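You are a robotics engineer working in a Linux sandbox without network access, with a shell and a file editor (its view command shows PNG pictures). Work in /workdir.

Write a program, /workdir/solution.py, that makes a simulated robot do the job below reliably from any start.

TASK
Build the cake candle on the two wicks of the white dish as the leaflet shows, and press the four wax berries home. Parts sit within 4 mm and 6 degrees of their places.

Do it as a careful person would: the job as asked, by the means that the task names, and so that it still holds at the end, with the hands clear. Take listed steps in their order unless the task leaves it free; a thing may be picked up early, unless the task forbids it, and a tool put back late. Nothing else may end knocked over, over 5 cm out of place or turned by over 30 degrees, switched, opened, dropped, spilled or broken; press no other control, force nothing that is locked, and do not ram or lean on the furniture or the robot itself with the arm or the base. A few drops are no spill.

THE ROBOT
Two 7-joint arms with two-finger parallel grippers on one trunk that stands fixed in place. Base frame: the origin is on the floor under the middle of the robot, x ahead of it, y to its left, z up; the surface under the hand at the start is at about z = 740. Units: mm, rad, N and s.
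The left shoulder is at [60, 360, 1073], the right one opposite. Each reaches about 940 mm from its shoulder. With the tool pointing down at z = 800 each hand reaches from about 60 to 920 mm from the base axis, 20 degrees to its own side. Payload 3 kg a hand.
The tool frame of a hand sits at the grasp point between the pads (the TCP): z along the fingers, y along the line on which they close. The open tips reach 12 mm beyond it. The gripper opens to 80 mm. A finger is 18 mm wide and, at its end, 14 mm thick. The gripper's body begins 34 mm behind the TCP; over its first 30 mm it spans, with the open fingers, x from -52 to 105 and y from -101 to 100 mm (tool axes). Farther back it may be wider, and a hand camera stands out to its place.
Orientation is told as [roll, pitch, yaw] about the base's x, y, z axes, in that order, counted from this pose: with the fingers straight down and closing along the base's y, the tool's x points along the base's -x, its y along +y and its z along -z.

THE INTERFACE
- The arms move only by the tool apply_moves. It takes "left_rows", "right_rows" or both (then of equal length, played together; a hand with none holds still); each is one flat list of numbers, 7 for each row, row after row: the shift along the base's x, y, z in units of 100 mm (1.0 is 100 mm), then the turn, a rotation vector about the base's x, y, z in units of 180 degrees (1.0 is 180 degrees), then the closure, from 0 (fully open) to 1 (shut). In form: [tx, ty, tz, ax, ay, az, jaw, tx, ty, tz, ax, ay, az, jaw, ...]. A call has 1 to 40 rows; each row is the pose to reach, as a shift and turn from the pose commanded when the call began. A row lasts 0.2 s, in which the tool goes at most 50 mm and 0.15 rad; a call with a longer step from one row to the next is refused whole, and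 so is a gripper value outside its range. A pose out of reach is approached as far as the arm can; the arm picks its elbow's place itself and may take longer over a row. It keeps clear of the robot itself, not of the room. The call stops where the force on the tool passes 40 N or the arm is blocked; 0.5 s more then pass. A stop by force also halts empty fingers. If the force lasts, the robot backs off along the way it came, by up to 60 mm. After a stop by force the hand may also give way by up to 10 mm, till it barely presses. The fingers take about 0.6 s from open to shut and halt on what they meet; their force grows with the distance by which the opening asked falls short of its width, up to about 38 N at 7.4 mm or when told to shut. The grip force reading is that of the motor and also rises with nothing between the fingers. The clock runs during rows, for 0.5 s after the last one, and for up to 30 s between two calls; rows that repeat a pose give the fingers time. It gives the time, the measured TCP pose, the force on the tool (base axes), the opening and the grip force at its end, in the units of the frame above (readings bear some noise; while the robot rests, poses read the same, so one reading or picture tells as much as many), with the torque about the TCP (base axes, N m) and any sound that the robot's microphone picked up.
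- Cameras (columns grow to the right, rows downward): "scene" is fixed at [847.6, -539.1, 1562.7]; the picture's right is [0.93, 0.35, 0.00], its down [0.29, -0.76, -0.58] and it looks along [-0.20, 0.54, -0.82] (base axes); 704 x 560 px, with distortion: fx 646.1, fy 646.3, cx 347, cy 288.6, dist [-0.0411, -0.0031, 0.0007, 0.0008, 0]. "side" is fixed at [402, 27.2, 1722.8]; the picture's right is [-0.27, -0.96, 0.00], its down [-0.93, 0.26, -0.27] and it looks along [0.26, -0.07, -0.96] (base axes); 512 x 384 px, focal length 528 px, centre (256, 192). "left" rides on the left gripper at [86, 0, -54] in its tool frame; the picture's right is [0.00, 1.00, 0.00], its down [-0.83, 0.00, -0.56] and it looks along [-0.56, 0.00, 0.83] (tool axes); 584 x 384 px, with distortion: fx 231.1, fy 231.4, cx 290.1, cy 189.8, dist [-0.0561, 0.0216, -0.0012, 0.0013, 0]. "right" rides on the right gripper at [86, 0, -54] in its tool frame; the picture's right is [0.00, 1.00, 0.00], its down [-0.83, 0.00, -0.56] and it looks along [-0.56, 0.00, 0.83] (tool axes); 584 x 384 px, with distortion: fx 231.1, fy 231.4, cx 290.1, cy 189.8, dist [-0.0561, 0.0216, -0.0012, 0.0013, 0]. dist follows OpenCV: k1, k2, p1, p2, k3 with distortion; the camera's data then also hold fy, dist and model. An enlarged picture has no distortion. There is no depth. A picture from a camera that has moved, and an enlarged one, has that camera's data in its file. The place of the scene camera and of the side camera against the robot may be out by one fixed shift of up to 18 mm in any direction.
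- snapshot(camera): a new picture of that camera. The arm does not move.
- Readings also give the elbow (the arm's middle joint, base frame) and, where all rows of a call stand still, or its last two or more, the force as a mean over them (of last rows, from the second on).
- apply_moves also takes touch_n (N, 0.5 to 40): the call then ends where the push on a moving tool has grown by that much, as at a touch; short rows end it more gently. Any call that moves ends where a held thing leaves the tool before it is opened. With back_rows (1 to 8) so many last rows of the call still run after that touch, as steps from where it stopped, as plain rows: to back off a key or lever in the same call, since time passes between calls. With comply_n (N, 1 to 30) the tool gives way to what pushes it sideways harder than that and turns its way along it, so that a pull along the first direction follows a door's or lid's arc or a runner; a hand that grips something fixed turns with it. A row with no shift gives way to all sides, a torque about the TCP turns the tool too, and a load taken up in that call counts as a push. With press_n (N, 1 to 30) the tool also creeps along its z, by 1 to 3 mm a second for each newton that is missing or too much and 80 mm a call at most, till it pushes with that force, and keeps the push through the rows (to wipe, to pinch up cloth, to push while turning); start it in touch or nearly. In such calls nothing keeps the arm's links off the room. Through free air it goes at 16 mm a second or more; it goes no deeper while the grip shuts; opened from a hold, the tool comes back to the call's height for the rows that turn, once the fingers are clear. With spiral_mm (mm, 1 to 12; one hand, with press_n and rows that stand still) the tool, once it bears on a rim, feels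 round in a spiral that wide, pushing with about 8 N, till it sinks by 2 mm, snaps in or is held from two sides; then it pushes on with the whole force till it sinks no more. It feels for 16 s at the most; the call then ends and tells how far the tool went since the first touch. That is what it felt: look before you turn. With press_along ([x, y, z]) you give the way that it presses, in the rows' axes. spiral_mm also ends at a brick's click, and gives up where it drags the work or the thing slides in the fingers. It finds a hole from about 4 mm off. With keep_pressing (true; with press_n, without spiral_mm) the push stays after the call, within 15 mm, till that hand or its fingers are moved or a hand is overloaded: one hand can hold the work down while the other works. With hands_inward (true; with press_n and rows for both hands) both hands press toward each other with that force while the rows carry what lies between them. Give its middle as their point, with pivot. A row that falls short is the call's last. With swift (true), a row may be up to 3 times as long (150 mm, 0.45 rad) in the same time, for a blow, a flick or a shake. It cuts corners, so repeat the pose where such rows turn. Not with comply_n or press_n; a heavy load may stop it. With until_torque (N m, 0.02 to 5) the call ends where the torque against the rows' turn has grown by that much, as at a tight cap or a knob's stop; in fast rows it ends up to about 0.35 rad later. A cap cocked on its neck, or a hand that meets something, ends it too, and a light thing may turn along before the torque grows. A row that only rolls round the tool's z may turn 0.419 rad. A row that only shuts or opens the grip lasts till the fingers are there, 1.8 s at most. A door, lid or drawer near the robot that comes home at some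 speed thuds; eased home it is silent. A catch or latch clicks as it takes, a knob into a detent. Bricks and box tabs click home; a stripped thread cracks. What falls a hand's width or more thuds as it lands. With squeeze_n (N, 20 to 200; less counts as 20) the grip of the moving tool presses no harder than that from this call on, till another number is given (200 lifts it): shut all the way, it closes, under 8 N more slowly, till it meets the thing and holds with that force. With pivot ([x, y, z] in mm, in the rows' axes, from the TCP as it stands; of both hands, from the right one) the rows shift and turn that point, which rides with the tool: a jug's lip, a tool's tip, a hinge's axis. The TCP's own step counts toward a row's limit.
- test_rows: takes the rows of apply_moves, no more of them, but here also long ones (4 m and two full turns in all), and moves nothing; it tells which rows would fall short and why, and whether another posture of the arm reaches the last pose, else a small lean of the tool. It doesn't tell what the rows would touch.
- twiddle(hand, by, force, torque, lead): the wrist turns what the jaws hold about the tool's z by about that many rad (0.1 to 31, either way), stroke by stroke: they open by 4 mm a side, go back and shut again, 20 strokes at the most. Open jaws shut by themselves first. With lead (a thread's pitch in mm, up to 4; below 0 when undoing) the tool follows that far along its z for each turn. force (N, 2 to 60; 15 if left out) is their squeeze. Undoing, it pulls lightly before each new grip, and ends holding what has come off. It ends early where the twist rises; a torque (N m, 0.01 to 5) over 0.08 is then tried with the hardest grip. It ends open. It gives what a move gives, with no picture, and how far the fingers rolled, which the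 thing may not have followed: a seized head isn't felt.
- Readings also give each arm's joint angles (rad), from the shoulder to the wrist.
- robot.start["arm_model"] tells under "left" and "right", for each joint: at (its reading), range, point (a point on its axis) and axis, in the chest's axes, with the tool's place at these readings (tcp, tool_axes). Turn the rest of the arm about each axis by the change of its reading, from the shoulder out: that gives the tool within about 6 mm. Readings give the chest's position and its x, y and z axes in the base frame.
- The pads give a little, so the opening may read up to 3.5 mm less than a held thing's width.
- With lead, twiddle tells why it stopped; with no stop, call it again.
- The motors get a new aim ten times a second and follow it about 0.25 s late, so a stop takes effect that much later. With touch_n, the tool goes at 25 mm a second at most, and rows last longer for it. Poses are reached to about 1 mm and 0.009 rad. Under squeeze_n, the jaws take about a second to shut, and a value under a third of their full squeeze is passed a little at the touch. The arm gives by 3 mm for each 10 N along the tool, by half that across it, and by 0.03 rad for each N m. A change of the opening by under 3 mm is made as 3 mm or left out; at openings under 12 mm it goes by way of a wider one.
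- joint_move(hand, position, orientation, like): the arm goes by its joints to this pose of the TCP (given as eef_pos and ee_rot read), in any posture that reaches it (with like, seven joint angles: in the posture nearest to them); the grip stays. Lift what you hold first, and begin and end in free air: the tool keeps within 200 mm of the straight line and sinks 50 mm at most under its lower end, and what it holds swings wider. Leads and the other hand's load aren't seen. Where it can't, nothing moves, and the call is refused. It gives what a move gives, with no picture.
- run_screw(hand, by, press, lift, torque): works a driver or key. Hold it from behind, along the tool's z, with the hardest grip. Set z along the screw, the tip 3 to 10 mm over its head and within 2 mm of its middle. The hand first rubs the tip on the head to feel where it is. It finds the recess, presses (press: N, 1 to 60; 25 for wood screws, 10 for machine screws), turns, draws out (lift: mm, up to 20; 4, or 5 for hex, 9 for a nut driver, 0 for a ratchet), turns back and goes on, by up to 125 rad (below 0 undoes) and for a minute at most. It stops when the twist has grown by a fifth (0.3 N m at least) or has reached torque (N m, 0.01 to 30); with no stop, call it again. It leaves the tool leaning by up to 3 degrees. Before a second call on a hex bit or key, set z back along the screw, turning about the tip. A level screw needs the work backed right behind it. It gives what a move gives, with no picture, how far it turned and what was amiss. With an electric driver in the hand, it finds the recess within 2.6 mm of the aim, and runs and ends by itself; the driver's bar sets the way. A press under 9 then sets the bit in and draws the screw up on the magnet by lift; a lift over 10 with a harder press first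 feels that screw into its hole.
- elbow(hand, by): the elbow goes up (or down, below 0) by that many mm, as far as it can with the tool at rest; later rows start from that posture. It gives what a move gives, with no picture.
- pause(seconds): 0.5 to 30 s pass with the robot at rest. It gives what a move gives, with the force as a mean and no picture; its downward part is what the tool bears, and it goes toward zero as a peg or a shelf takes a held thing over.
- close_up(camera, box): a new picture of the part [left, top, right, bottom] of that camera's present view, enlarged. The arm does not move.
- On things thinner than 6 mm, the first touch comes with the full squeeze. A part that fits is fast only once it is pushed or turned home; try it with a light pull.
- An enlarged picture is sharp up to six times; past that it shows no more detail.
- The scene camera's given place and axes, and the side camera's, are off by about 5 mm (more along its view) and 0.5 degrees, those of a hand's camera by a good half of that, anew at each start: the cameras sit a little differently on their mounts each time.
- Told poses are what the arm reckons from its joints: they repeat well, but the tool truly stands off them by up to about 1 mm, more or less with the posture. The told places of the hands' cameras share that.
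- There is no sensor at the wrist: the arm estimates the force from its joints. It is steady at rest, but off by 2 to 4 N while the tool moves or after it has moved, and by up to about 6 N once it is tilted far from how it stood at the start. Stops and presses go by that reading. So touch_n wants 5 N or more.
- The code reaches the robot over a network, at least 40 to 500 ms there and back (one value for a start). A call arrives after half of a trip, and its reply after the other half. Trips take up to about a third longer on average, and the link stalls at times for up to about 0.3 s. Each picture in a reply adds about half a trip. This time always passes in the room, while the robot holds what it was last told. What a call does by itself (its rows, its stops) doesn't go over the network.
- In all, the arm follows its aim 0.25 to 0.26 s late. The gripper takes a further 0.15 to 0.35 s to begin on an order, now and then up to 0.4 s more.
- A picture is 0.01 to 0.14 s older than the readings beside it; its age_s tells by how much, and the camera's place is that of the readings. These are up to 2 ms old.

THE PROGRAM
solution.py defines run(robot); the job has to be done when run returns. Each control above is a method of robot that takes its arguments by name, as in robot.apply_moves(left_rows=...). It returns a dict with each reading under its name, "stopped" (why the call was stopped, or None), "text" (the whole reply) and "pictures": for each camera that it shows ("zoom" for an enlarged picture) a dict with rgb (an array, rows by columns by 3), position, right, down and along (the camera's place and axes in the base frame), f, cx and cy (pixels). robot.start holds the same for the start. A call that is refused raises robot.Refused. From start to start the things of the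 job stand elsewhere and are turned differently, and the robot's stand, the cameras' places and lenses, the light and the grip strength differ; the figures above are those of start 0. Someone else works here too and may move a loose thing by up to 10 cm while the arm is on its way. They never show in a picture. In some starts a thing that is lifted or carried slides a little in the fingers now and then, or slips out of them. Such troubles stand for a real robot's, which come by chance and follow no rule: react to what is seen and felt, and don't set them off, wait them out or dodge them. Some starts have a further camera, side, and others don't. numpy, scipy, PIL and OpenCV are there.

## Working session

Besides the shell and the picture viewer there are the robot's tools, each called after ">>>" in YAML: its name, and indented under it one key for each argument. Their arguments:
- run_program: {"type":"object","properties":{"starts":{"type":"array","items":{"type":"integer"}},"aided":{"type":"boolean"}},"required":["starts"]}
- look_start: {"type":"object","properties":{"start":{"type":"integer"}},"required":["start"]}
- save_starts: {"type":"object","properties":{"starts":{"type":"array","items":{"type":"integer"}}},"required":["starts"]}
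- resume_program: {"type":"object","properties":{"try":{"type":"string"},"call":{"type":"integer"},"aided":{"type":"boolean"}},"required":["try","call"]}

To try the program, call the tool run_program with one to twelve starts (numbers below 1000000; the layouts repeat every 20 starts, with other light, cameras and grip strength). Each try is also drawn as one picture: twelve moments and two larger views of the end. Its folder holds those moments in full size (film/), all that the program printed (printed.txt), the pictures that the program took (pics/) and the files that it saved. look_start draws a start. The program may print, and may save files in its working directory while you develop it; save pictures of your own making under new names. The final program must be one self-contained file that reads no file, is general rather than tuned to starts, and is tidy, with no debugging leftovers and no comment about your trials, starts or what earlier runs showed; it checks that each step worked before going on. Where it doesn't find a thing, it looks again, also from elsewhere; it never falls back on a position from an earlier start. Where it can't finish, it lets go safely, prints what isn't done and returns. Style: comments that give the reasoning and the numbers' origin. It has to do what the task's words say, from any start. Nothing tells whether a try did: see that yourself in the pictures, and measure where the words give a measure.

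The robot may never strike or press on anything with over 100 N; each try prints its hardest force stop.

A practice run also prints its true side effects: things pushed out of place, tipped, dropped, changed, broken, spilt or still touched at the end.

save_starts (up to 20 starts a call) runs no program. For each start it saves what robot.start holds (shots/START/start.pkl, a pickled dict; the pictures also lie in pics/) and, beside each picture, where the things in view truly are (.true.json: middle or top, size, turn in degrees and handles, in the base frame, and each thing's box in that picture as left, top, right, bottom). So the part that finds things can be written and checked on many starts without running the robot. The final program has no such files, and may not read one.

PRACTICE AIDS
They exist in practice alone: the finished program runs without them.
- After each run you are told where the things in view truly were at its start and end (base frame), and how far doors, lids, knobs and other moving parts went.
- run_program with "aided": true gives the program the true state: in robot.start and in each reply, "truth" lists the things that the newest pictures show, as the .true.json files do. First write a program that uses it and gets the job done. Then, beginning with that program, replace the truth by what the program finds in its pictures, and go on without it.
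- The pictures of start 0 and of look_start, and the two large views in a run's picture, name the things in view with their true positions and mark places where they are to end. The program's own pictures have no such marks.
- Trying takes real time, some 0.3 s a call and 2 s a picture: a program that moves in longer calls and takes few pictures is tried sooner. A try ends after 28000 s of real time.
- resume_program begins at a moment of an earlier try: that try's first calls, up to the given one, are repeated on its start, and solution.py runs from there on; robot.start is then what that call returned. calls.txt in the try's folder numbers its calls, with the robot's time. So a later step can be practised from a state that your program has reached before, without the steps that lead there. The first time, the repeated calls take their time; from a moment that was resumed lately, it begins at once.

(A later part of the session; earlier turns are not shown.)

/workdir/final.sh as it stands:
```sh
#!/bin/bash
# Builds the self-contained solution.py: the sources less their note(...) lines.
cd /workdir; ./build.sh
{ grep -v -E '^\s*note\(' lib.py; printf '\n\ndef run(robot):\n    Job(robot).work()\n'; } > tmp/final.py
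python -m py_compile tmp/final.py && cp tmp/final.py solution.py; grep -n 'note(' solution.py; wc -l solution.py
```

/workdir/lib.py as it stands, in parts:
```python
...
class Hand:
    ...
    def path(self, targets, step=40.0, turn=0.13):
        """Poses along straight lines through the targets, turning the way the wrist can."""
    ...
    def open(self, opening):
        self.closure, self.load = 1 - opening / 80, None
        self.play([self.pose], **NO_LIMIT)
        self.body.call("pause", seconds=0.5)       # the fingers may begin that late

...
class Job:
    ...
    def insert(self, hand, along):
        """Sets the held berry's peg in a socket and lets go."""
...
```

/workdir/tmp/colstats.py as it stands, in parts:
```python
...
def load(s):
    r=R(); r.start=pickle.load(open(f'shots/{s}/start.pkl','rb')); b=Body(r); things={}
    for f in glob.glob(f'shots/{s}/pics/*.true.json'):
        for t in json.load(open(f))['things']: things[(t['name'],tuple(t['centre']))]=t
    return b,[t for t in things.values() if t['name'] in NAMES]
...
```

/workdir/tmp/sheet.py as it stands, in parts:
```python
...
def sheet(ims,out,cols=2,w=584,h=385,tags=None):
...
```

```bash
cd /workdir; sed -n 381,772p src/g_job.py
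```

```text
            with suppress(Trouble):
                self.travel(hand, hand.facing(dish.place + 150 * side, 240, yaw, 0))
                if self.sight_dish(hand, hand.snapshot()):
                    if np.all(np.less(gap(known, dish.pose), (5, 0.04))):
                        dish.pose = known
                    return
            self.check_grip(hand)
        raise Trouble("the dish is not where it was")

    def sight_layer(self, hand, view):
        """Measures the held layer anew: it may have slid in the fingers.

        Its outline tells little of a slide along its length, for the far end shows much aslant and a
        cream's beads repeat. So the outline is only left to refine that, on a smooth layer.
        """
        layer, slack = hand.load, (8, 0.5, 2, 0.01, 0.1, 0.02)
        turn = flat(0, 0, 0, np.pi * (layer.pose[0, 0] < 0))       # +x toward the camera
        guess = layer.pose @ turn
        guess = guess @ frame((lengthwise(view, layer.kind, view.tool @ guess), 0, 0))
        pose, agreement = fit(layer.kind, guess, [view], slack, 10, holder=hand)
        pose = pose @ frame(put(inv(pose), guess[:3, 3]) * (1, 0, 0))
        pose = pose @ frame((lengthwise(view, layer.kind, view.tool @ pose), 0, 0))
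        if layer.kind in TOP_FACES:
            pose, agreement = fit(layer.kind, pose, [view], slack, 2, holder=hand)
        note('held', put(inv(layer.pose), pose[:3, 3]), np.degrees(turn_of(inv(layer.pose) @ pose @ turn)), agreement)
        if agreement < 0.5:
            raise Trouble(f"the {layer.kind} does not sit in the hand as it did")
        layer.pose = pose @ turn

    def thread(self, hand):
        """Lowers the held layer over the wicks and lets go of it."""
        scene, layer = self.scene, hand.load
        cost, turn, _ = self.release(hand, inv(layer.pose), scene.obstacles(scene.dish))
        if np.isinf(cost):
            raise Trouble(f"the {hand.name} hand cannot bring the {layer.kind} to the dish")

        def with_underside_at(z, aside=(0, 0)):
            seat = scene.seat(scene.stacked)
            return seat @ flat(*aside, z - seat[2, 3], turn) @ inv(layer.pose)

        tips = TABLE + WICK_TOP
        self.travel(hand, with_underside_at(tips + 14))
        for aside in ASIDES:
            for _ in range(3):
                self.check_grip(hand)
                view = hand.snapshot()
                self.sight_layer(hand, view)
                if not self.sight_dish(hand, view):
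                    self.look_past_layer(hand)
                    self.travel(hand, with_underside_at(tips + 14))
                distance, angle = gap(hand.pose, with_underside_at(tips + 14))
                if distance < 4 and angle < 0.05:
                    break
                hand.move(with_underside_at(tips + 14))
            hand.move(with_underside_at(tips + 4, aside), step=5)
            hand.settle(with_underside_at(tips + 4, aside), 0.35)
            lift = self.release(hand, inv(layer.pose), scene.obstacles(scene.dish))[2]
            # Wicks that miss the holes stop the layer at their tips, 24 mm or more short.
            short = hand.feel(with_underside_at(scene.seat(scene.stacked)[2, 3] + lift, aside), 6, 4)
            note('thread', lift, short, hand.reading('wrist_force'), aside, turn)
            self.check_grip(hand)
            if short < 8:
                break
            hand.move(with_underside_at(tips + 14), step=15)
        else:
            raise Trouble(f"the {layer.kind} does not go over the wicks")
        hand.open(LAYER_OPENING)
        hand.move(at_least(hand.pose, CRUISE), step=20)

    def turn_over(self, hand):
        """Holds a layer on edge for the other hand, which takes it from the other face and lays it down."""
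        helper, layer, obstacles = self.body.other(hand), hand.load, self.scene.obstacles()
        self.sight_layer(hand, hand.snapshot())
        over = frame((0, 0, THICKNESS[layer.kind]), (np.pi, 0, 0))
        along = inv(layer.pose)[0, 3]
        along -= np.copysign(30, along)        # 12 mm between the two hands' fingers
        back = frame((0, 0, -140))             # there the helper turns clear of the hand
        for place, roll, yaw in product(meeting_places(), np.radians([0, 180, 90, -90]), (0, 180)):
            upright = place[hand.name] @ axes((0, 0, 0), (0, np.sin(roll), np.cos(roll)), (-1, 0, 0))
            mine, theirs = upright @ inv(layer.pose), upright @ over @ aim((along, 0, 2.5 + FINGER_TIP), yaw)
            if self.are_easy([(hand, mine), (helper, theirs), (helper, theirs @ back)], obstacles, LAYER_OPENING):
                break
        else:
            raise Trouble("there is no room for the hands to meet")
        note('meet', upright[:3, 3], np.degrees(roll), yaw)
        self.travel(hand, mine)
        self.travel(helper, theirs @ back, LAYER_OPENING)
        self.check_grip(hand)
        theirs = hand.pose @ inv(mine) @ theirs
        helper.move(theirs @ frame((0, 0, -25)), step=20)
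        if helper.feel(theirs) > 3:
            raise Trouble(f"the fingers met something on their way round the {layer.kind}")
        helper.settle(theirs)
        helper.shut(LAYER_SQUEEZE)
        note('passed', helper.opening, helper.reading('wrist_force'))
        if not LAYER_READINGS[0] < helper.opening < LAYER_READINGS[1]:
            helper.open(LAYER_OPENING)
            raise Trouble(f"the {helper.name} hand does not get hold of the {layer.kind}")
        helper.load = Part(layer.kind, inv(helper.pose) @ hand.pose @ layer.pose @ over)
        hand.open(LAYER_OPENING)
        hand.move(hand.pose @ back, step=20)
        self.park(hand)
        self.set_down(helper)

    def add_layer(self):
        scene = self.scene
        layer = self.lying(ORDER[scene.stacked])
        for other in scene.neighbours(layer, 3.5):
            if other.is_berry and put(inv(layer.pose), other.place)[2] > 2:       # lies on it or leans on it
                with suppress(NoRoom):
                    self.move_away(other)
        # One that rests on something is only got flat for now: both may shift any way as they part.
        self.up_to_date = layer.lies_flat
        try:
            hand = self.take(layer, self.layer_grasps).hand
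        except NoRoom:
            self.make_room(layer)
            return
        if not self.up_to_date:
            self.set_down(hand)
        elif layer.inverted:
            self.turn_over(hand)
        else:
            self.thread(hand)
            if not scene.has_grown([hand.snapshot()], 0.4):        # glare may hide a third of it
                raise Trouble(f"the {layer.kind} does not show on the cake")
            scene.stacked += 1

    # -- The berries ------------------------------------------------------------------------------
    def square_grasps(self, berry, along):
        """Grasps across the berry's axis that leave its base clear of the fingers, on the camera's side."""
        axis, grasps = berry.pose[:3, 2], []
        at_socket = {hand: self.facing_cake(hand, along, FROM_ABOVE)[0] if abs(axis[2]) < 0.7 else np.inf for hand in self.hands}
        # A hand that only just reaches the socket does so no longer with the berry a little askew in it.
        at_socket = {hand: cost + 3 * (cost > max(0.6, min(at_socket.values()))) for hand, cost in at_socket.items()}
        for pitch, roll, depth, hand in product((0, 10, -10), (0, 10, -10, 20, -20), (4.5, 6, 7.5), self.hands):
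            # The fingers keep 1.5 mm behind the base's plane over the 8 mm to either side of the axis.
            edge = put(berry.pose, (0, 0, BASE + 1.5 + 8 * abs(np.tan(np.radians(pitch)))))
            square = axes(edge, -axis, across(-UP, axis)) @ frame(turn=(np.radians(roll), 0, 0))
            pose = square @ frame(turn=(0, np.radians(pitch), 0)) @ frame((-FINGER_HALF, 0, -depth))
            cost = abs(pitch) / 20 + abs(roll) / 20 + (depth - 4.5) / 6 + at_socket[hand]
            grasps.append(Grasp(cost, hand, pose, BERRY_OPENING, BERRY_READINGS, square=True))
        return grasps

    def body_grasps(self, berry):
        """Grasps round the body, to move it to where there is room; best across its axis."""
        axis, surface, grasps = berry.pose[:3, 2], berry.surface(), []
        heading = np.degrees(np.arctan2(axis[1], axis[0])) if abs(axis[2]) < 0.9 else 0
        leans = [(pitch, 0) for pitch in (0, 15, -15, 30, -30, 42, 52)] + list(product((0, 15, -15), (12, -12)))
        for yaw, (pitch, roll), depth, offset in product(range(0, 360, 10), leans, (4.5, 7, 9), (0, 4, -4)):
            pose = aim(berry.place, heading + yaw, pitch, roll) @ frame((offset, 0, -depth))
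            widths = put(inv(pose), surface)[:, 1]
            pose = pose @ frame((0, (widths.max() + widths.min()) / 2, 0))
            cost = 4 + 3 * (axis @ pose[:3, 1]) ** 2 + abs(pitch) / 40 + abs(roll) / 15 + (depth - 4.5) / 4 + abs(offset) / 4
            grasps += [Grasp(cost, hand, pose, np.ptp(widths) + 9, (13, 34)) for hand in self.hands]
        return grasps

    def sight_berry(self, watcher, guess, kind, before=()):
        """The pose of a berry that the other hand bears, as the watcher's own arm reckons it."""
        views = self.stereo(watcher, guess[:3, 3], before)
        guess = frame(berry_near(views, kind, guess[:3, 3]) - guess[:3, 3]) @ guess
        pose, agreement = fit(kind, guess, views, (3, 3, 3, 0.2, 0.2, 0), 5)
        note('sight', watcher.name, pose[:3, 3], pose[:3, 2], agreement)
        if agreement < 0.5 or pose[2, 2] < 0.93:
            raise Trouble(f"the {kind} does not stand upright")
        return pose

    def meeting_place(self, hand):
        """Where the held berry is stood up: its pose as the hand faces it, and as the other hand does."""
        helper, obstacles = self.body.other(hand), self.scene.obstacles()
        for place in meeting_places():
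            mine, theirs = place[hand.name], place[helper.name]
            poses = [(hand, mine @ inv(hand.load.pose)), (hand, mine @ FROM_ABOVE), (hand, raised(mine @ FROM_ABOVE, HOVER)),
                     (helper, theirs @ LOOKING_ON @ inv(RESTING)), (helper, raised(theirs @ inv(RESTING), -UNDER)),
                     (helper, raised(theirs @ inv(RESTING) @ frame((0, 0, -60)), -UNDER))]
            if self.are_easy(poses, obstacles, 40):
                return mine, theirs
        raise Trouble("there is no room for the hands to meet")

    def support(self, helper, hand, place):
        """Brings the helper's fingers under the base of the berry that the hand holds near this place."""
        berry = hand.load
        self.travel(helper, place @ LOOKING_ON @ inv(RESTING), BERRY_OPENING)
        self.check_grip(hand)
        seen = self.sight_berry(helper, hand.pose @ berry.pose, berry.kind, hand.finger_tips())
        note('peg', put(inv(hand.pose @ berry.pose) @ seen, (0, 0, BASE)))
        under = frame(put(seen, (0, 0, BASE - 1)) - put(place, (0, 0, BASE))) @ place @ inv(RESTING)
        # At first the slot is as wide as it can be without letting the base in.
        below = raised(under, -UNDER)
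        helper.move(below @ frame((0, 0, -40)), below, step=20, opening=12.5)
        helper.settle(below)
        short = helper.feel(under, 6, 2)
        note('under', short, helper.reading('wrist_force'), helper.opening)
        if short > 4 or not hand.is_holding():
            helper.move(below, below @ frame((0, 0, -60)), step=20)
            raise Trouble(f"the {berry.kind}'s peg does not go between the fingers")
        helper.open(SLOT)
        note('slot', helper.opening, helper.reading('finger_force'))

    def stand_up(self, hand):
        """Turns a grip across a berry into one from its tip.

        The hand holds the berry upright, and the helper's fingers come under its base with the
        peg between them. There it rests while the hand lets go and comes again from above.
        The helper never grips: the jaws meet a thing as thin as the peg with their full squeeze.
        """
        helper, berry = self.body.other(hand), hand.load
        berry.pose = axes(berry.place, (0, 0, 1), berry.pose[:3, 2])
        mine, theirs = self.meeting_place(hand)
        self.travel(hand, mine @ inv(berry.pose))
        self.support(helper, hand, theirs)
        hand.open(BERRY_OPENING + 4)
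        back = hand.pose @ frame((0, 0, -40))
        hand.move(back, raised(back, HOVER), step=20)
        for _ in range(3):
            hand.move(raised(mine @ FROM_ABOVE, HOVER), step=20)
            seen = helper.pose @ RESTING
            with suppress(Trouble):        # however it looks, it is safer in the hand than left to fall
                seen = self.sight_berry(hand, seen, berry.kind)
            note('rests', put(inv(helper.pose), seen[:3, 3]))
            seen = frame(seen[:3, 3] - mine[:3, 3]) @ mine
            hand.move(raised(seen @ FROM_ABOVE, 25))
            if hand.feel(seen @ FROM_ABOVE) < 3:
                hand.settle(seen @ FROM_ABOVE)
                break
        hand.shut(BERRY_SQUEEZE)
        note('taken', hand.opening, hand.reading('finger_force'))
        hand.load = Part(berry.kind, inv(hand.pose) @ seen)
        helper.open(20)
        helper.move(helper.pose @ frame((0, 0, -60)), step=20)
        self.check_grip(hand)

    def inspect(self, hand):
        """Measures how the peg sticks out of the hand: the other hand's camera sees it from two sides."""
        watcher, berry = self.body.other(hand), hand.load
        place = np.array([np.clip(hand.pose[0, 3], 480, 620), np.clip(hand.pose[1, 3], -120, 120), CRUISE + 5])
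        # At this pitch the camera looks level; at 230 mm its fingers clear the turning palm.
        self.travel(watcher, watcher.facing(place - 20 * UP, 230, -90 * watcher.side, -56))
        views = []
        for yaw in (-40, -140):
            self.travel(hand, aim(place, yaw * hand.side))
            views.append(watcher.close_up(around(put(hand.pose @ berry.pose, (0, 0, BASE)), 25), hand.finger_tips()))
        views.append(hand.close_up(around(put(hand.pose, berry.place), 25)))
        self.check_grip(hand)
        pose, agreement = fit(berry.kind, berry.pose, views, (3, 1, 3, 0.2, 0.2, 0), 6, holder=hand)
        note('inspect', berry.place, pose[:3, 3], pose[:3, 2], put(pose, (0, 0, PEG_END)), agreement)
        if agreement < 0.5 or pose[2, 2] > -0.9:
            raise Trouble(f"the {berry.kind} is askew in the hand")
        berry.pose = axes(pose[:3, 3], (1, 0, 0), pose[:3, 2])
        self.park(watcher)

    def look_at_socket(self, hand, along, grip):
        """A berry's place for a hand with this grip, and a close-up of it.

        That is taken from 20 degrees off the vertical, where an error in height matters little.
        """
        scene, turn = self.scene, flat(0, 0, 0, self.facing_cake(hand, along, grip)[1])
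        self.travel(hand, at_least(scene.socket(along) @ turn @ grip @ frame((-45, 0, 0)), CRUISE), None if hand.load else 40)
        view = hand.snapshot()
        hidden = scene.seated_solids() + ([put(view.tool, solid) for solid in hand.load.solids(2)] if hand.load else [])
        icing, agreement = fit(ORDER[-1], scene.seat(len(ORDER) - 1), [view], (4, 4, 0.7, 0, 0, 0.05), 8, hidden)
        note('icing', put(inv(scene.seat(len(ORDER) - 1)), icing[:3, 3]), agreement)
        if agreement < 0.4:        # glare may hide half of its outline
            raise Trouble("the cake is not where it was")
        scene.dish.pose = flat(*icing[:2, 3], scene.dish.place[2], yaw_of(icing))
        return scene.socket(along) @ turn, hand.close_up(around(put(scene.socket(along), (0, 0, BASE / 2)), 20))

    def facing_cake(self, hand, along, grip):
        """The cost and the turn of the easier way to hold the hand over a socket, closing across the cake."""
        poses = [(self.scene.socket(along) @ flat(0, 0, 0, turn) @ grip, turn) for turn in (0, np.pi)]
        return min((hand.strain(pose) + hand.strain(raised(pose, 50) @ frame((-45, 0, 0))) + 0.05 * gap(pose, hand.pose)[1], turn)
                   for pose, turn in poses)

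    def insert(self, hand, along):
        """Sets the held berry's peg in a socket and lets go."""
        berry = hand.load
        for asides in (ASIDES[:1], ASIDES[:7], ASIDES):      # after a miss it may have slid in the fingers
            self.inspect(hand)
            place, view = self.look_at_socket(hand, along, inv(berry.pose))
            hole = hole_near(view, raised(place, BASE - 0.6))        # the dark begins within its chamfer
            if hole is None:
                raise Trouble(f"the {berry.kind}'s socket does not show")
            place = place @ frame(hole)
            hand.move(at_least(place @ inv(berry.pose), CRUISE))
            for aside in asides:
                self.check_grip(hand)
                over, inside = [place @ frame((*aside, height)) @ inv(berry.pose) for height in (13, 1)]
                hand.move(over, step=10)
                hand.settle(over, 0.3)
                # The peg runs in freely but for its last 1.2 mm; beside the socket it stops at its full length.
                short = hand.feel(inside, 6, 1.5)
                note('insert', short, hand.reading('wrist_force'), hand.opening, aside, put(inv(place), put(hand.pose, berry.place)))
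                self.check_grip(hand)
                if short < 3 or self.body.snapped:
                    hand.open(28)
                    return
                hand.move(raised(hand.pose, 7), step=10)
        raise Trouble(f"the {berry.kind}'s peg does not find its socket")

    def press_home(self, along, kind):
        """Presses on the standing berry's tip with the shut fingers, harder and harder till it snaps in."""
        scene = self.scene
        grip = frame((0, 0, PROFILE[kind][-1][0] + FINGER_TIP)) @ DOWN
        hand = min(self.hands, key=lambda hand: self.facing_cake(hand, along, grip)[0] + gap(hand.pose, scene.socket(along))[0] / 1000)
        self.park(self.body.other(hand))
        place, view = self.look_at_socket(hand, along, grip)
        pose, agreement = fit(kind, raised(place, 1), [view], (2, 2, 0.5, 0, 0, 0), 5)
        note('stands', put(inv(place), pose[:3, 3]), agreement)
        if agreement < 0.5 or gap(pose, place)[0] > 7:
            scene.seated.remove((along, kind))
            raise Trouble(f"the {kind} does not stand in its socket")
        place[:2, 3] = pose[:2, 3]
        hand.shut(BERRY_SQUEEZE)
        hand.move(at_least(place @ grip, CRUISE), raised(place @ grip, 12), step=20)
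        short = hand.feel(raised(place @ grip, -3), 5, 1.5)
        note('touch', short, hand.pose[:3, 3], hand.reading('wrist_force'))
        for force in range(8, 29, 2):      # the wax bears 30 N
            if self.body.snapped:
                break
            hand.play([hand.pose] * 4, press_n=force)
            note('press', force, hand.pose[:3, 3], hand.reading('wrist_force'))
        hand.move(at_least(hand.pose, CRUISE), step=15)
        if not self.body.snapped:
            raise Trouble(f"the {kind} does not snap home")
        scene.pressed.append((along, kind))

    def add_berry(self, along, kind):
        scene = self.scene
        if (along, kind) not in scene.seated:
            berry = self.lying(kind)
            for _ in range(3):
                try:
                    grasp = self.take(berry, lambda part: self.square_grasps(part, along) + self.body_grasps(part))
                except NoRoom:
                    self.make_room(berry)
                    return
                if grasp.square:
                    break
                berry = self.set_down(grasp.hand)
            else:
                raise Trouble(f"the {kind} cannot be taken across its axis")
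            self.stand_up(grasp.hand)
            self.body.snapped = False      # it may snap home as early as it is set in
            self.insert(grasp.hand, along)
            scene.seated.append((along, kind))
        self.press_home(along, kind)

    # -- The whole --------------------------------------------------------------------------------
    def clear_hands(self):
        """Draws both hands out of whatever they were at, lays down what they hold and parks them."""
        for hand in self.hands:
            if hand.load is not None:
                hand.shut(BERRY_SQUEEZE if hand.load.is_berry else LAYER_SQUEEZE)      # on nothing, if it has just slipped
            if not hand.is_holding():
                hand.load = None
        for hand in sorted(self.hands, key=lambda hand: (hand.load is not None, -hand.pose[2, 3])):
            is_level = hand.pose[2, 2] > -0.4
            hand.play(hand.path([at_least(hand.pose @ frame((0, 0, -50 * is_level)), CRUISE)], 15))
            if hand.load is not None:
                self.set_down(hand)
            self.park(hand)

    def achieve(self, is_done, step):
        """Takes the step till its goal is reached, starting afresh after each trouble."""
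        for _ in range(ATTEMPTS):
            try:
                if not self.up_to_date:
                    self.clear_hands()
                    self.survey()
                    self.up_to_date = True
                if not is_done():
                    step()
            except Trouble as trouble:
                print(f"Starting afresh: {trouble}.")
                note('TROUBLE', trouble)
                self.up_to_date, self.searching = False, isinstance(trouble, Missing)
            if is_done():
                return True
        return False

    def work(self):
        scene = self.scene
        if all(self.achieve(lambda: scene.stacked > level, self.add_layer) for level in range(len(ORDER))):
            for entry in SOCKETS:
                self.achieve(lambda: entry in scene.pressed, lambda: self.add_berry(*entry))
        for _ in range(3):
            with suppress(Trouble):
                self.clear_hands()
                break
        missing = [f"the {kind} layer" for kind in ORDER[scene.stacked:]]
        missing += [f"a {kind}" for along, kind in SOCKETS if (along, kind) not in scene.pressed]
        print(f"Not done: {', '.join(missing)}." if missing else "The cake candle is built and its berries are home.")
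```

```bash
cd /workdir; grep -n -B6 -A6 "does not sit" runs/075_start166/notes.txt | head -60; cat dbg.py; cat tmp/sheet.py; ls runs/075_start176/pics | head -80 | tr '\n' ' '; grep -n -i "left the tool\|slip" runs/075_start176/calls.txt runs/075_start166/calls.txt | head
```

```text
110-47 c218 >> add_layer
111-48 c223 measure yellow [478.6 249.2 739.9] [1.14 0.00] 0.00 0.89
112-48 c223 grasp left 1.24 False [491.9 245.0 757.0] [-0.00 -24.0 0.00] [8.28 2.39]
113-48 c227 shut 49.8 24.5
114-48 c228 >> thread left
115-49 c232 held [1.20 -0.02 -1.79] [-0.10 4.49 -0.05] 0.42
116:49 c232 TROUBLE the yellow does not sit in the hand as it did
117-49 c249 untwist left [-0.00 -0.39 -0.42 2.50 -0.19 1.01 -0.29] None
118-59 c272 untwist right [-0.55 -0.36 0.10 2.51 0.04 0.99 -0.48] None
119-59 c272 leaflet 798.0 0.03 111.0
120-59 c272 slab dish 1.31 [609.0 114.0]
121-59 c272 slab yellow 1.46 [525.0 -120.0]
122-59 c272 slab green 1.44 [624.0 -186.0]
"development only: records every view and call"
import pickle, numpy as np, time
import lib
LOG=[]; CALLS=[]
def attach(robot):
    oi=lib.View.__init__
    def init(s,hand,picture,before=()):
        oi(s,hand,picture,before); s.n=len(LOG)
        st=hand.body.state
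        LOG.append(dict(picture,before=before,tools={h.name:p for h,p in s.tools.items()},tag=TAG[0],hand=hand.name,opening=s.opening,told=hand.told_mount,mount=hand.mount,wood=hand.wood,t=st['t'],state={k:v for k,v in st.items() if k.startswith(('left_','right_'))}))
    lib.View.__init__=init
TAG=['']
def save(): pickle.dump(LOG,open('log.pkl','wb'))
class FH:
    def __init__(s,e): s.name=e['hand']; s.told_mount=e['told']; s.mount=e['mount']; s.wood=e['wood']; s.opening=e['opening']; s.side=1 if s.name=='left' else -1; s.body=type('B',(),{'hands':[]})
def load(run,shared=False):
    L=pickle.load(open(f'/workdir/runs/{run}/log.pkl','rb')); H={}; V=[]
    for e in L:
        h=H.setdefault(e['hand'],FH(e)) if shared else FH(e)
        st=e['state']; r,p,y=np.degrees(st[h.name+'_ee_rot']); h.pose=lib.aim(st[h.name+'_eef_pos'],y,p,r); h.opening=e['opening']; v=lib.View(h,e,e.get('before',())); v.e=e; v.tag=e['tag']; V.append(v)
    return V
def fmt(x):
    if isinstance(x,(tuple,list,np.ndarray)) and np.ndim(x)>0: return '['+' '.join(fmt(y) for y in x)+']'
    if isinstance(x,(float,np.floating,np.ndarray)): return f'{float(x):.2f}' if abs(x)<10 else f'{float(x):.1f}'
    return str(x)
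NOTES=[]
def note(*a):
    NOTES.append(f'{len(LOG)-1} c{NC[0]} '+' '.join(fmt(x) for x in a))
NC=[0]
lib.note=note
def count(robot):
    for n in('apply_moves','snapshot','close_up','test_rows','pause','joint_move','elbow'):
        def wrap(f,n=n):
            def g(*a,**k):
                NC[0]+=1; r=f(*a,**k)
                t=r.get('text','') if isinstance(r,dict) else ''
                if n=='apply_moves' and r.get('stopped') and 'as much as was asked' not in r['stopped']: note('STOP',r['stopped'][:160],r['left_eef_pos'],r['right_eef_pos'])
                if 'sound' in t or 'heard' in t or 'click' in t or 'thud' in t: note('SOUND',[l for l in t.split('\n') if any(w in l for w in('sound','heard','click','thud'))])
                if n=='test_rows' and 'in reach' not in t or 'fall short' in t and 'eef' not in t: note('CANNOT',t[:300].replace('\n',' | '))
                return r
            return g
        setattr(robot,n,wrap(getattr(robot,n)))
def finish():
    save(); open('notes.txt','w').write('\n'.join(NOTES)+'\n')
def checkpoints(names=('add_layer','add_berry','stand_up','insert','press_home','thread')):
    "saves the job's state as each step begins"
    for n in names:
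        def wrap(f,n):
            def g(job,*a,**k):
                r=job.body.robot; job.body.robot=None
                st=job.body.state; job.body.state={k:v for k,v in st.items() if k!='pictures'}
                pickle.dump(job,open(f'state_{NC[0]}.pkl','wb')); job.body.robot=r; job.body.state=st
                note('>>',n,*[getattr(x,'name',x) for x in a])
                return f(job,*a,**k)
            return g
        setattr(lib.Job,n,wrap(getattr(lib.Job,n),n))
def restore(robot,run,call):
    job=pickle.load(open(f'/workdir/runs/{run}/state_{call}.pkl','rb')); job.body.robot=robot; NC[0]=call
    for h in job.hands:
        if not hasattr(h,'first_angles'): h.first_angles=np.array([0.2,-0.1,0.08,2.2,0,1,0.3])
    return job
_r=restore
def restore(robot,run,call):
    job=_r(robot,run,call)
    if not hasattr(job.scene,'blocks'): job.scene.blocks=[]
    return job
import pickle,sys,cv2,numpy as np,glob
def sheet(ims,out,cols=2,w=584,h=385,tags=None):
    P=[]
    for k,i in enumerate(ims):
        s=min(w/i.shape[1],h/i.shape[0]); i=cv2.resize(i,None,fx=s,fy=s,interpolation=cv2.INTER_AREA if s<1 else cv2.INTER_CUBIC)
        o=np.zeros((h,w,3),np.uint8); i=i[:h,:w]; o[:i.shape[0],:i.shape[1]]=i
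        if tags: cv2.putText(o,tags[k],(3,14),0,.5,(255,255,0),1)
        P.append(o)
    while len(P)%cols: P.append(P[0]*0)
    cv2.imwrite(out,np.vstack([np.hstack(P[k:k+cols]) for k in range(0,len(P),cols)])[:,:,::-1])
if __name__=='__main__':
    L=pickle.load(open(sys.argv[1]+'/log.pkl','rb')); cols=int(sys.argv[2]); w=int(sys.argv[3])
    idx=eval(sys.argv[4]) if len(sys.argv)>4 else range(len(L))
    sheet([L[i]['rgb'] for i in idx],'/workdir/tmp/s.png',cols,w,int(w*385/584),[f"{i} {L[i]['tag']}" for i in idx])
000_left.json 000_left.png 000_right.json 000_right.png 000_scene.json 000_scene.png 000_side.json 000_side.png 007_left.json 007_left.png 010_left.json 010_left.png 012_left.json 012_left.png 015_left.json 015_left.png 017_left.json 017_left.png 023_right.json 023_right.png 025_right.json 025_right.png 028_right.json 028_right.png 030_right.json 030_right.png 033_right.json 033_right.png 040_left.json 040_left.png 052_left.json 052_left.png 062_left.json 062_left.png 073_right.json 073_right.png 094_left.json 094_left.png 096_left.json 096_left.png 099_left.json 099_left.png 101_left.json 101_left.png 104_left.json 104_left.png 107_right.json 107_right.png 109_right.json 109_right.png 112_right.json 112_right.png 114_right.json 114_right.png 116_right.json 116_right.png 124_right.json 124_right.png 137_right.json 137_right.png 139_right.json 139_right.png 149_right.json 149_right.png 157_right.json 157_right.png 166_right.json 166_right.png 170_right.json 170_right.png 182_right.json 182_right.png 188_right.json 188_right.png 200_right.json 200_right.png 211_right.json 211_right.png 223_right.json 223_right.png 
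```

```bash
cd /workdir; cat > tmp/two.py <<'E'
import sys; sys.path.insert(0,'/workdir'); sys.path.insert(0,'/workdir/tmp')
import pickle,cv2,numpy as np
from sheet import sheet
ims=[]
for r,idx in (('075_start176',[50,51]),('075_start166',[48,49])):
    L=pickle.load(open(f'runs/{r}/log.pkl','rb')); ims+=[L[i]['rgb'] for i in idx]
sheet(ims,'tmp/s.png',2,700,460)
E
python tmp/two.py; grep -h "does not sit" runs/07[1-5]*/notes.txt runs/06*/notes.txt | wc -l; grep -l "does not sit" runs/0[5-7]*/notes.txt
```

```text
3
runs/053_start116/notes.txt
runs/074_start167/notes.txt
runs/075_start166/notes.txt
runs/075_start176/notes.txt
```

View /workdir/tmp/s.png

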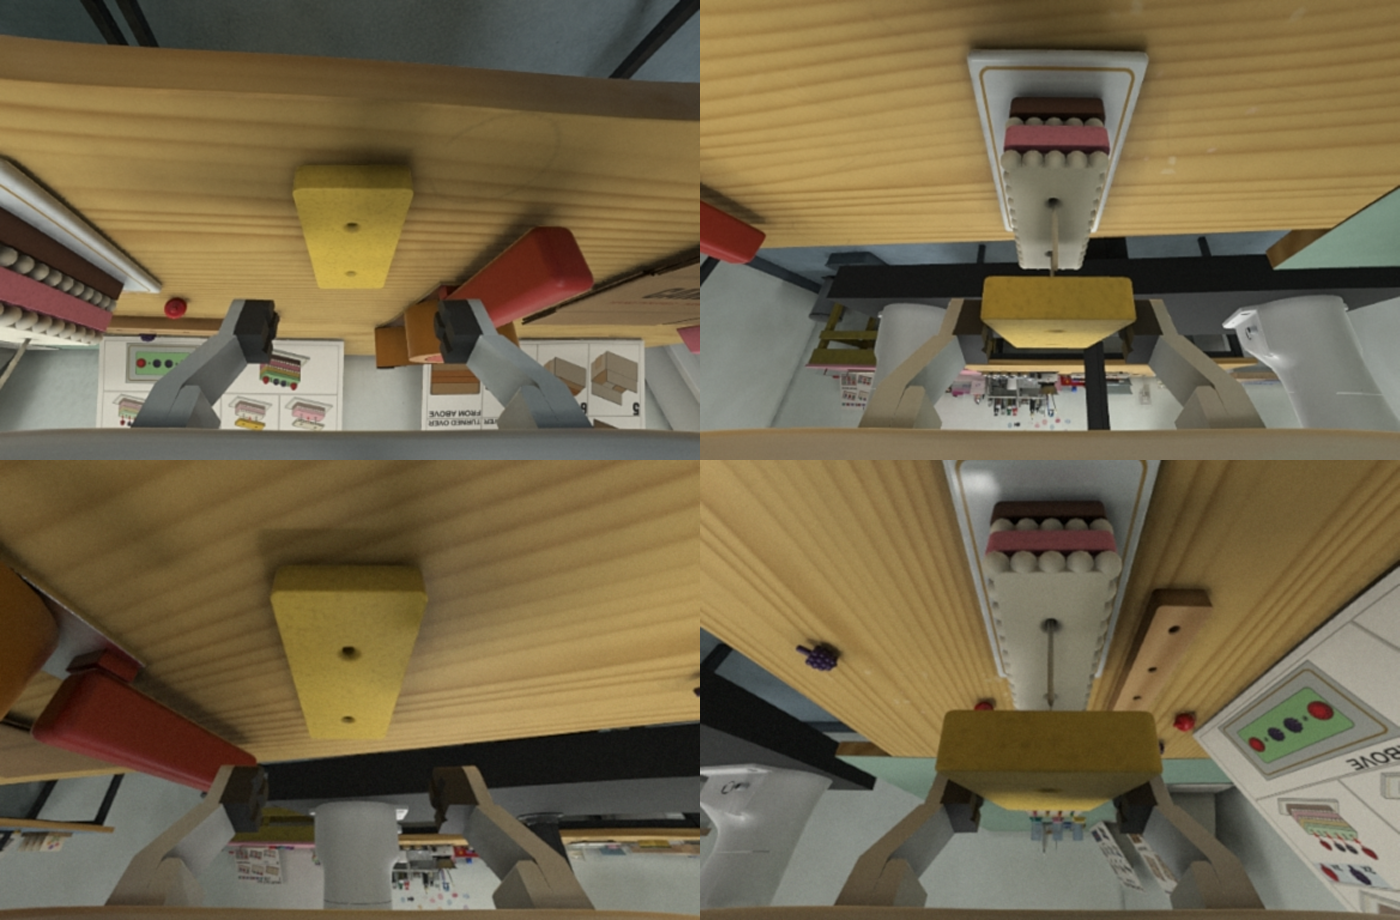

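```bash
cd /workdir; grep -l "Traceback\|Error" runs/*/printed.txt runs/*/*.txt 2>/dev/null | sort -u | while read f; do echo "== $f"; grep -h "Error" $f | tail -2 | cut -c1-200; done | head -60; cat tmp/full.py
```

```text
== runs/044_start74/printed.txt
KeyError: 'left_gripper_width'
== runs/044_start80/printed.txt
KeyError: 'left_gripper_width'
== runs/044_start81/printed.txt
KeyError: 'left_gripper_width'
== runs/044_start89/printed.txt
KeyError: 'left_gripper_width'
import sys; sys.path.insert(0,'/workdir')
from lib import *
import dbg
def run(robot):
    dbg.attach(robot); dbg.count(robot); dbg.checkpoints(); job=Job(robot)
    try: job.work()
    finally: dbg.finish()
```

```bash
cd /workdir; ./final.sh; python -m pyflakes solution.py 2>&1 | head; awk 'length>140' solution.py | wc -l; awk '{print length}' solution.py | sort -n | tail -3; sed -n 100,122p src/g_job.py
```

```text
1901 solution.py
python3.13: No module named pyflakes
8
151
154
154
        hand.untwist()

    def stereo(self, hand, point, before=()):
        """Close-ups of a berry from either side of where the hand is, as far out as there is room."""
        here, obstacles, views = hand.pose, self.scene.obstacles(), []
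        for side in (-1, 1):
            # Going back as well brings the berry out from behind the fingers.
            sideways = (side * here[:3, 1] - 0.7 * here[:3, 0]) * (1, 1, 0)
            pose = here
            for _ in range(4):
                if self.is_free(hand, frame(10 * sideways) @ pose, obstacles, 5):
                    pose = frame(10 * sideways) @ pose
            hand.move(pose)
            views.append(hand.close_up(around(point, 30), before))
        hand.move(here)
        return views

    # -- Knowing the table ----------------------------------------------------------------------
    def survey(self):
        views = []
        for hand in self.hands:
            self.park(self.body.other(hand))
            own = []
```

```bash
cd /workdir; cat > tmp/unused.py <<'E'
import ast,re,sys,collections
src=open('/workdir/solution.py').read(); t=ast.parse(src)
words=collections.Counter()
for n in ast.walk(t):
    if isinstance(n,ast.Name) and isinstance(n.ctx,ast.Load): words[n.id]+=1
    if isinstance(n,ast.Attribute) and isinstance(n.ctx,ast.Load): words[n.attr]+=1
for n in ast.walk(t):
    if isinstance(n,(ast.FunctionDef,ast.ClassDef)) and not words[n.name] and not n.name.startswith('__'): print('unused def',n.name)
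    if isinstance(n,(ast.Import,ast.ImportFrom)):
        for a in n.names:
            if not words[a.asname or a.name]: print('unused import',a.name)
    if isinstance(n,ast.Attribute) and isinstance(n.ctx,ast.Store) and not words[n.attr]: print('unused attr',n.attr)
for n in t.body:
    if isinstance(n,ast.Assign):
        for x in ast.walk(n):
            if isinstance(x,ast.Name) and isinstance(x.ctx,ast.Store) and not words[x.id]: print('unused global',x.id)
for f in ast.walk(t):
    if isinstance(f,ast.FunctionDef):
        loads={x.id for x in ast.walk(f) if isinstance(x,ast.Name) and isinstance(x.ctx,ast.Load)}
        stores={x.id for x in ast.walk(f) if isinstance(x,ast.Name) and isinstance(x.ctx,ast.Store)}|{a.arg for a in f.args.args}
        for s in stores-loads-{'_','self'}: print('unused local',f.name,s)
import builtins
defined={x.id for x in ast.walk(t) if isinstance(x,ast.Name) and isinstance(x.ctx,ast.Store)}|{x.arg for x in ast.walk(t) if isinstance(x,ast.arg)}|{x.name for x in ast.walk(t) if isinstance(x,(ast.FunctionDef,ast.ClassDef,ast.ExceptHandler))}|{a.asname or a.name for x in ast.walk(t) if isinstance(x,(ast.Import,ast.ImportFrom)) for a in x.names}|set(dir(builtins))
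print('undefined',{x.id for x in ast.walk(t) if isinstance(x,ast.Name)}-defined)
E
python tmp/unused.py; awk 'length>140{print FILENAME": "FNR": "length}' solution.py; grep -n -B3 -A2 "^\s*note(" lib.py | grep -E "^\d*|:\s*(if|for|else|with).*:$" | head -0; python - <<'E'
# does removing the note lines change any block structure?
import ast,re
a=ast.parse(open('/workdir/lib.py').read())
class S(ast.NodeTransformer):
    def visit_Expr(s,n):
        return None if isinstance(n.value,ast.Call) and getattr(n.value.func,'id','')=='note' else n
a=S().visit(a); b=ast.parse(open('/workdir/solution.py').read()); b.body=b.body[:-1]
print(ast.dump(a)==ast.dump(b))
E
```

```text
unused local press_home short
undefined set()
solution.py: 964: 147
solution.py: 1099: 141
solution.py: 1105: 151
solution.py: 1284: 154
solution.py: 1463: 142
solution.py: 1470: 145
solution.py: 1479: 147
solution.py: 1486: 154
Truegrep: warning: stray \ before d
```

```bash
cd /workdir; cp -r src tmp/src_v11; cat tmp/sub.py; awk 'length>128{print FILENAME":"FNR":"length": "$0}' src/*.py | grep -v "note("
```

```text
def sub(f,a,b):
    f='/workdir/src/'+f; s=open(f).read(); assert s.count(a)==1,(f,a,s.count(a)); open(f,'w').write(s.replace(a,b))
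src/c_hand.py:194:130:         self.wood = np.median(np.vstack([view.sample(view.pixels(middle[view.shows(middle)]), view.logs()) for view in views]), 0)
src/d_fit.py:187:130:     sightings = [(view, likeness(view, part.kind), k) for view in views for k, part in enumerate(parts) if view.shows(part.place)]
src/d_fit.py:188:130:     pads = [(view, 2 * view.mask("pad").astype(np.float32) - 1, view.tool @ flat(0, 0, 0, turn) @ frame((0, view.opening / 2, 0)))
src/e_find.py:150:132:     labels, count = ndimage.label((shades[..., 1] < -0.6) | see_through & ((np.ptp(shades, axis=2) > 0.3) | (shades[..., 1] > 0.5)))
src/e_find.py:183:135:         peaks = np.flatnonzero((edge > 0.08) & (edge == ndimage.maximum_filter(edge, 5)) & (ndimage.maximum_filter(beyond, 11) > 0.25))
src/e_find.py:196:136:     return [(2 * (view.mask("wood") | view.mask("mat") | view.covered(solids)).astype(np.float32) - 1) * view.clear() for view in views]
src/e_find.py:238:147:         return np.vstack([put(self.foot, feet + (x, 0, z)) for z in np.arange(0, LEAFLET[2] + 12, 8) for x in (z * slope, LEAFLET[1] - z * slope)])
src/e_find.py:252:129:         if abs(norm(b - a) - 3 * BLOCK_PITCH) < 4 and all(norm(holes - a - (b - a) * k / 3, axis=1).min() < 3.5 for k in (1, 2)):
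src/f_scene.py:63:138:         spots = spots[(spots[:, 0] > self.borders.near + 60) & (self.borders.beyond_foot(spots) < -100) & (np.abs(spots[:, 1]) < 300), :2]
src/f_scene.py:105:141:         taller = [other for other in self.cake() + [berry for berry in self.loose if berry.is_berry] if other.surface()[:, 2].max() > lowest]
src/f_scene.py:111:151:         fits = [fit(layer.kind, guess, [view for view in views if view.shows(guess[:3, 3])], (6, 6, 6, 0.15, 0.15, 0.1), 8, self.masking(layer, guess))
src/f_scene.py:142:134:             found = [entry for entry in find_berries(views, kind, self.blocks + self.cake()) if not self.borders.in_leaflet(entry[0])]
src/g_job.py:79:132:             return 0.15 * len(way) + max(hand.strain(pose) for pose in hand.path([at_least(pose, CRUISE) for pose in way], 60, 0.2))
src/g_job.py:85:130:             if all(self.is_free(hand, pose, obstacles, 10, widest) for pose in hand.path(route, 25)[climb:]) and hand.can(*route):
src/g_job.py:137:154:         dish.pose = fit("dish", dish.pose, [view for view in views if view.shows(dish.place)], (5, 5, 0, 0, 0, 0.1), 8, scene.masking(dish, dish.pose))[0]
src/g_job.py:301:132:             cost = abs(offset) / 35 + abs(pitch) / 30 + (min(self.release(hand, grip, wicks)[0], 9) if is_flat else max(tip, 0) / 2)
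src/g_job.py:303:136:             grasps += [Grasp(cost, hand, layer.pose @ flat(0, 0, 0, turn) @ grip, LAYER_OPENING, LAYER_READINGS) for turn in (0, np.pi)]
src/g_job.py:315:129:             return np.array([beside.max(1).min(initial=99), Part(layer.kind, pose).solids()[0][:, 0].min() - scene.borders.near])
src/g_job.py:319:142:         for x, y, turn in sorted(product(steps, steps, np.radians(range(-90, 91, 30))), key=lambda way: norm(way[:2]) + 60 * abs(way[2]))[1:]:
src/g_job.py:321:131:             way = [level @ flat(x * part, y * part, 0, turn * part) @ inv(level) @ layer.pose for part in np.linspace(0, 1, count)]
src/g_job.py:326:145:             if any(min(hand.strain(pose) for hand in self.hands) < 0.7 and scene.room(pose, LAYER_OPENING, obstacles)[0] > 6 for pose in grasps):
src/g_job.py:335:147:         grips = [aim((offset, 0, top + FINGER_TIP), yaw, pitch) for pitch in (0, 20, -20, 40, -40) for offset in (0, 20, -20) for yaw in (90, -90)]
src/g_job.py:342:154:                     if np.ptp(lasts) < np.pi and all(hand.strain(pose) < 1 and self.is_free(hand, pose, obstacles, 3, SLIDING_OPENING) for pose in poses):
src/g_job.py:513:129:         at_socket = {hand: self.facing_cake(hand, along, FROM_ABOVE)[0] if abs(axis[2]) < 0.7 else np.inf for hand in self.hands}
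src/g_job.py:651:130:         return min((hand.strain(pose) + hand.strain(raised(pose, 50) @ frame((-45, 0, 0))) + 0.05 * gap(pose, hand.pose)[1], turn)
src/g_job.py:684:135:         hand = min(self.hands, key=lambda hand: self.facing_cake(hand, along, grip)[0] + gap(hand.pose, scene.socket(along))[0] / 1000)
```

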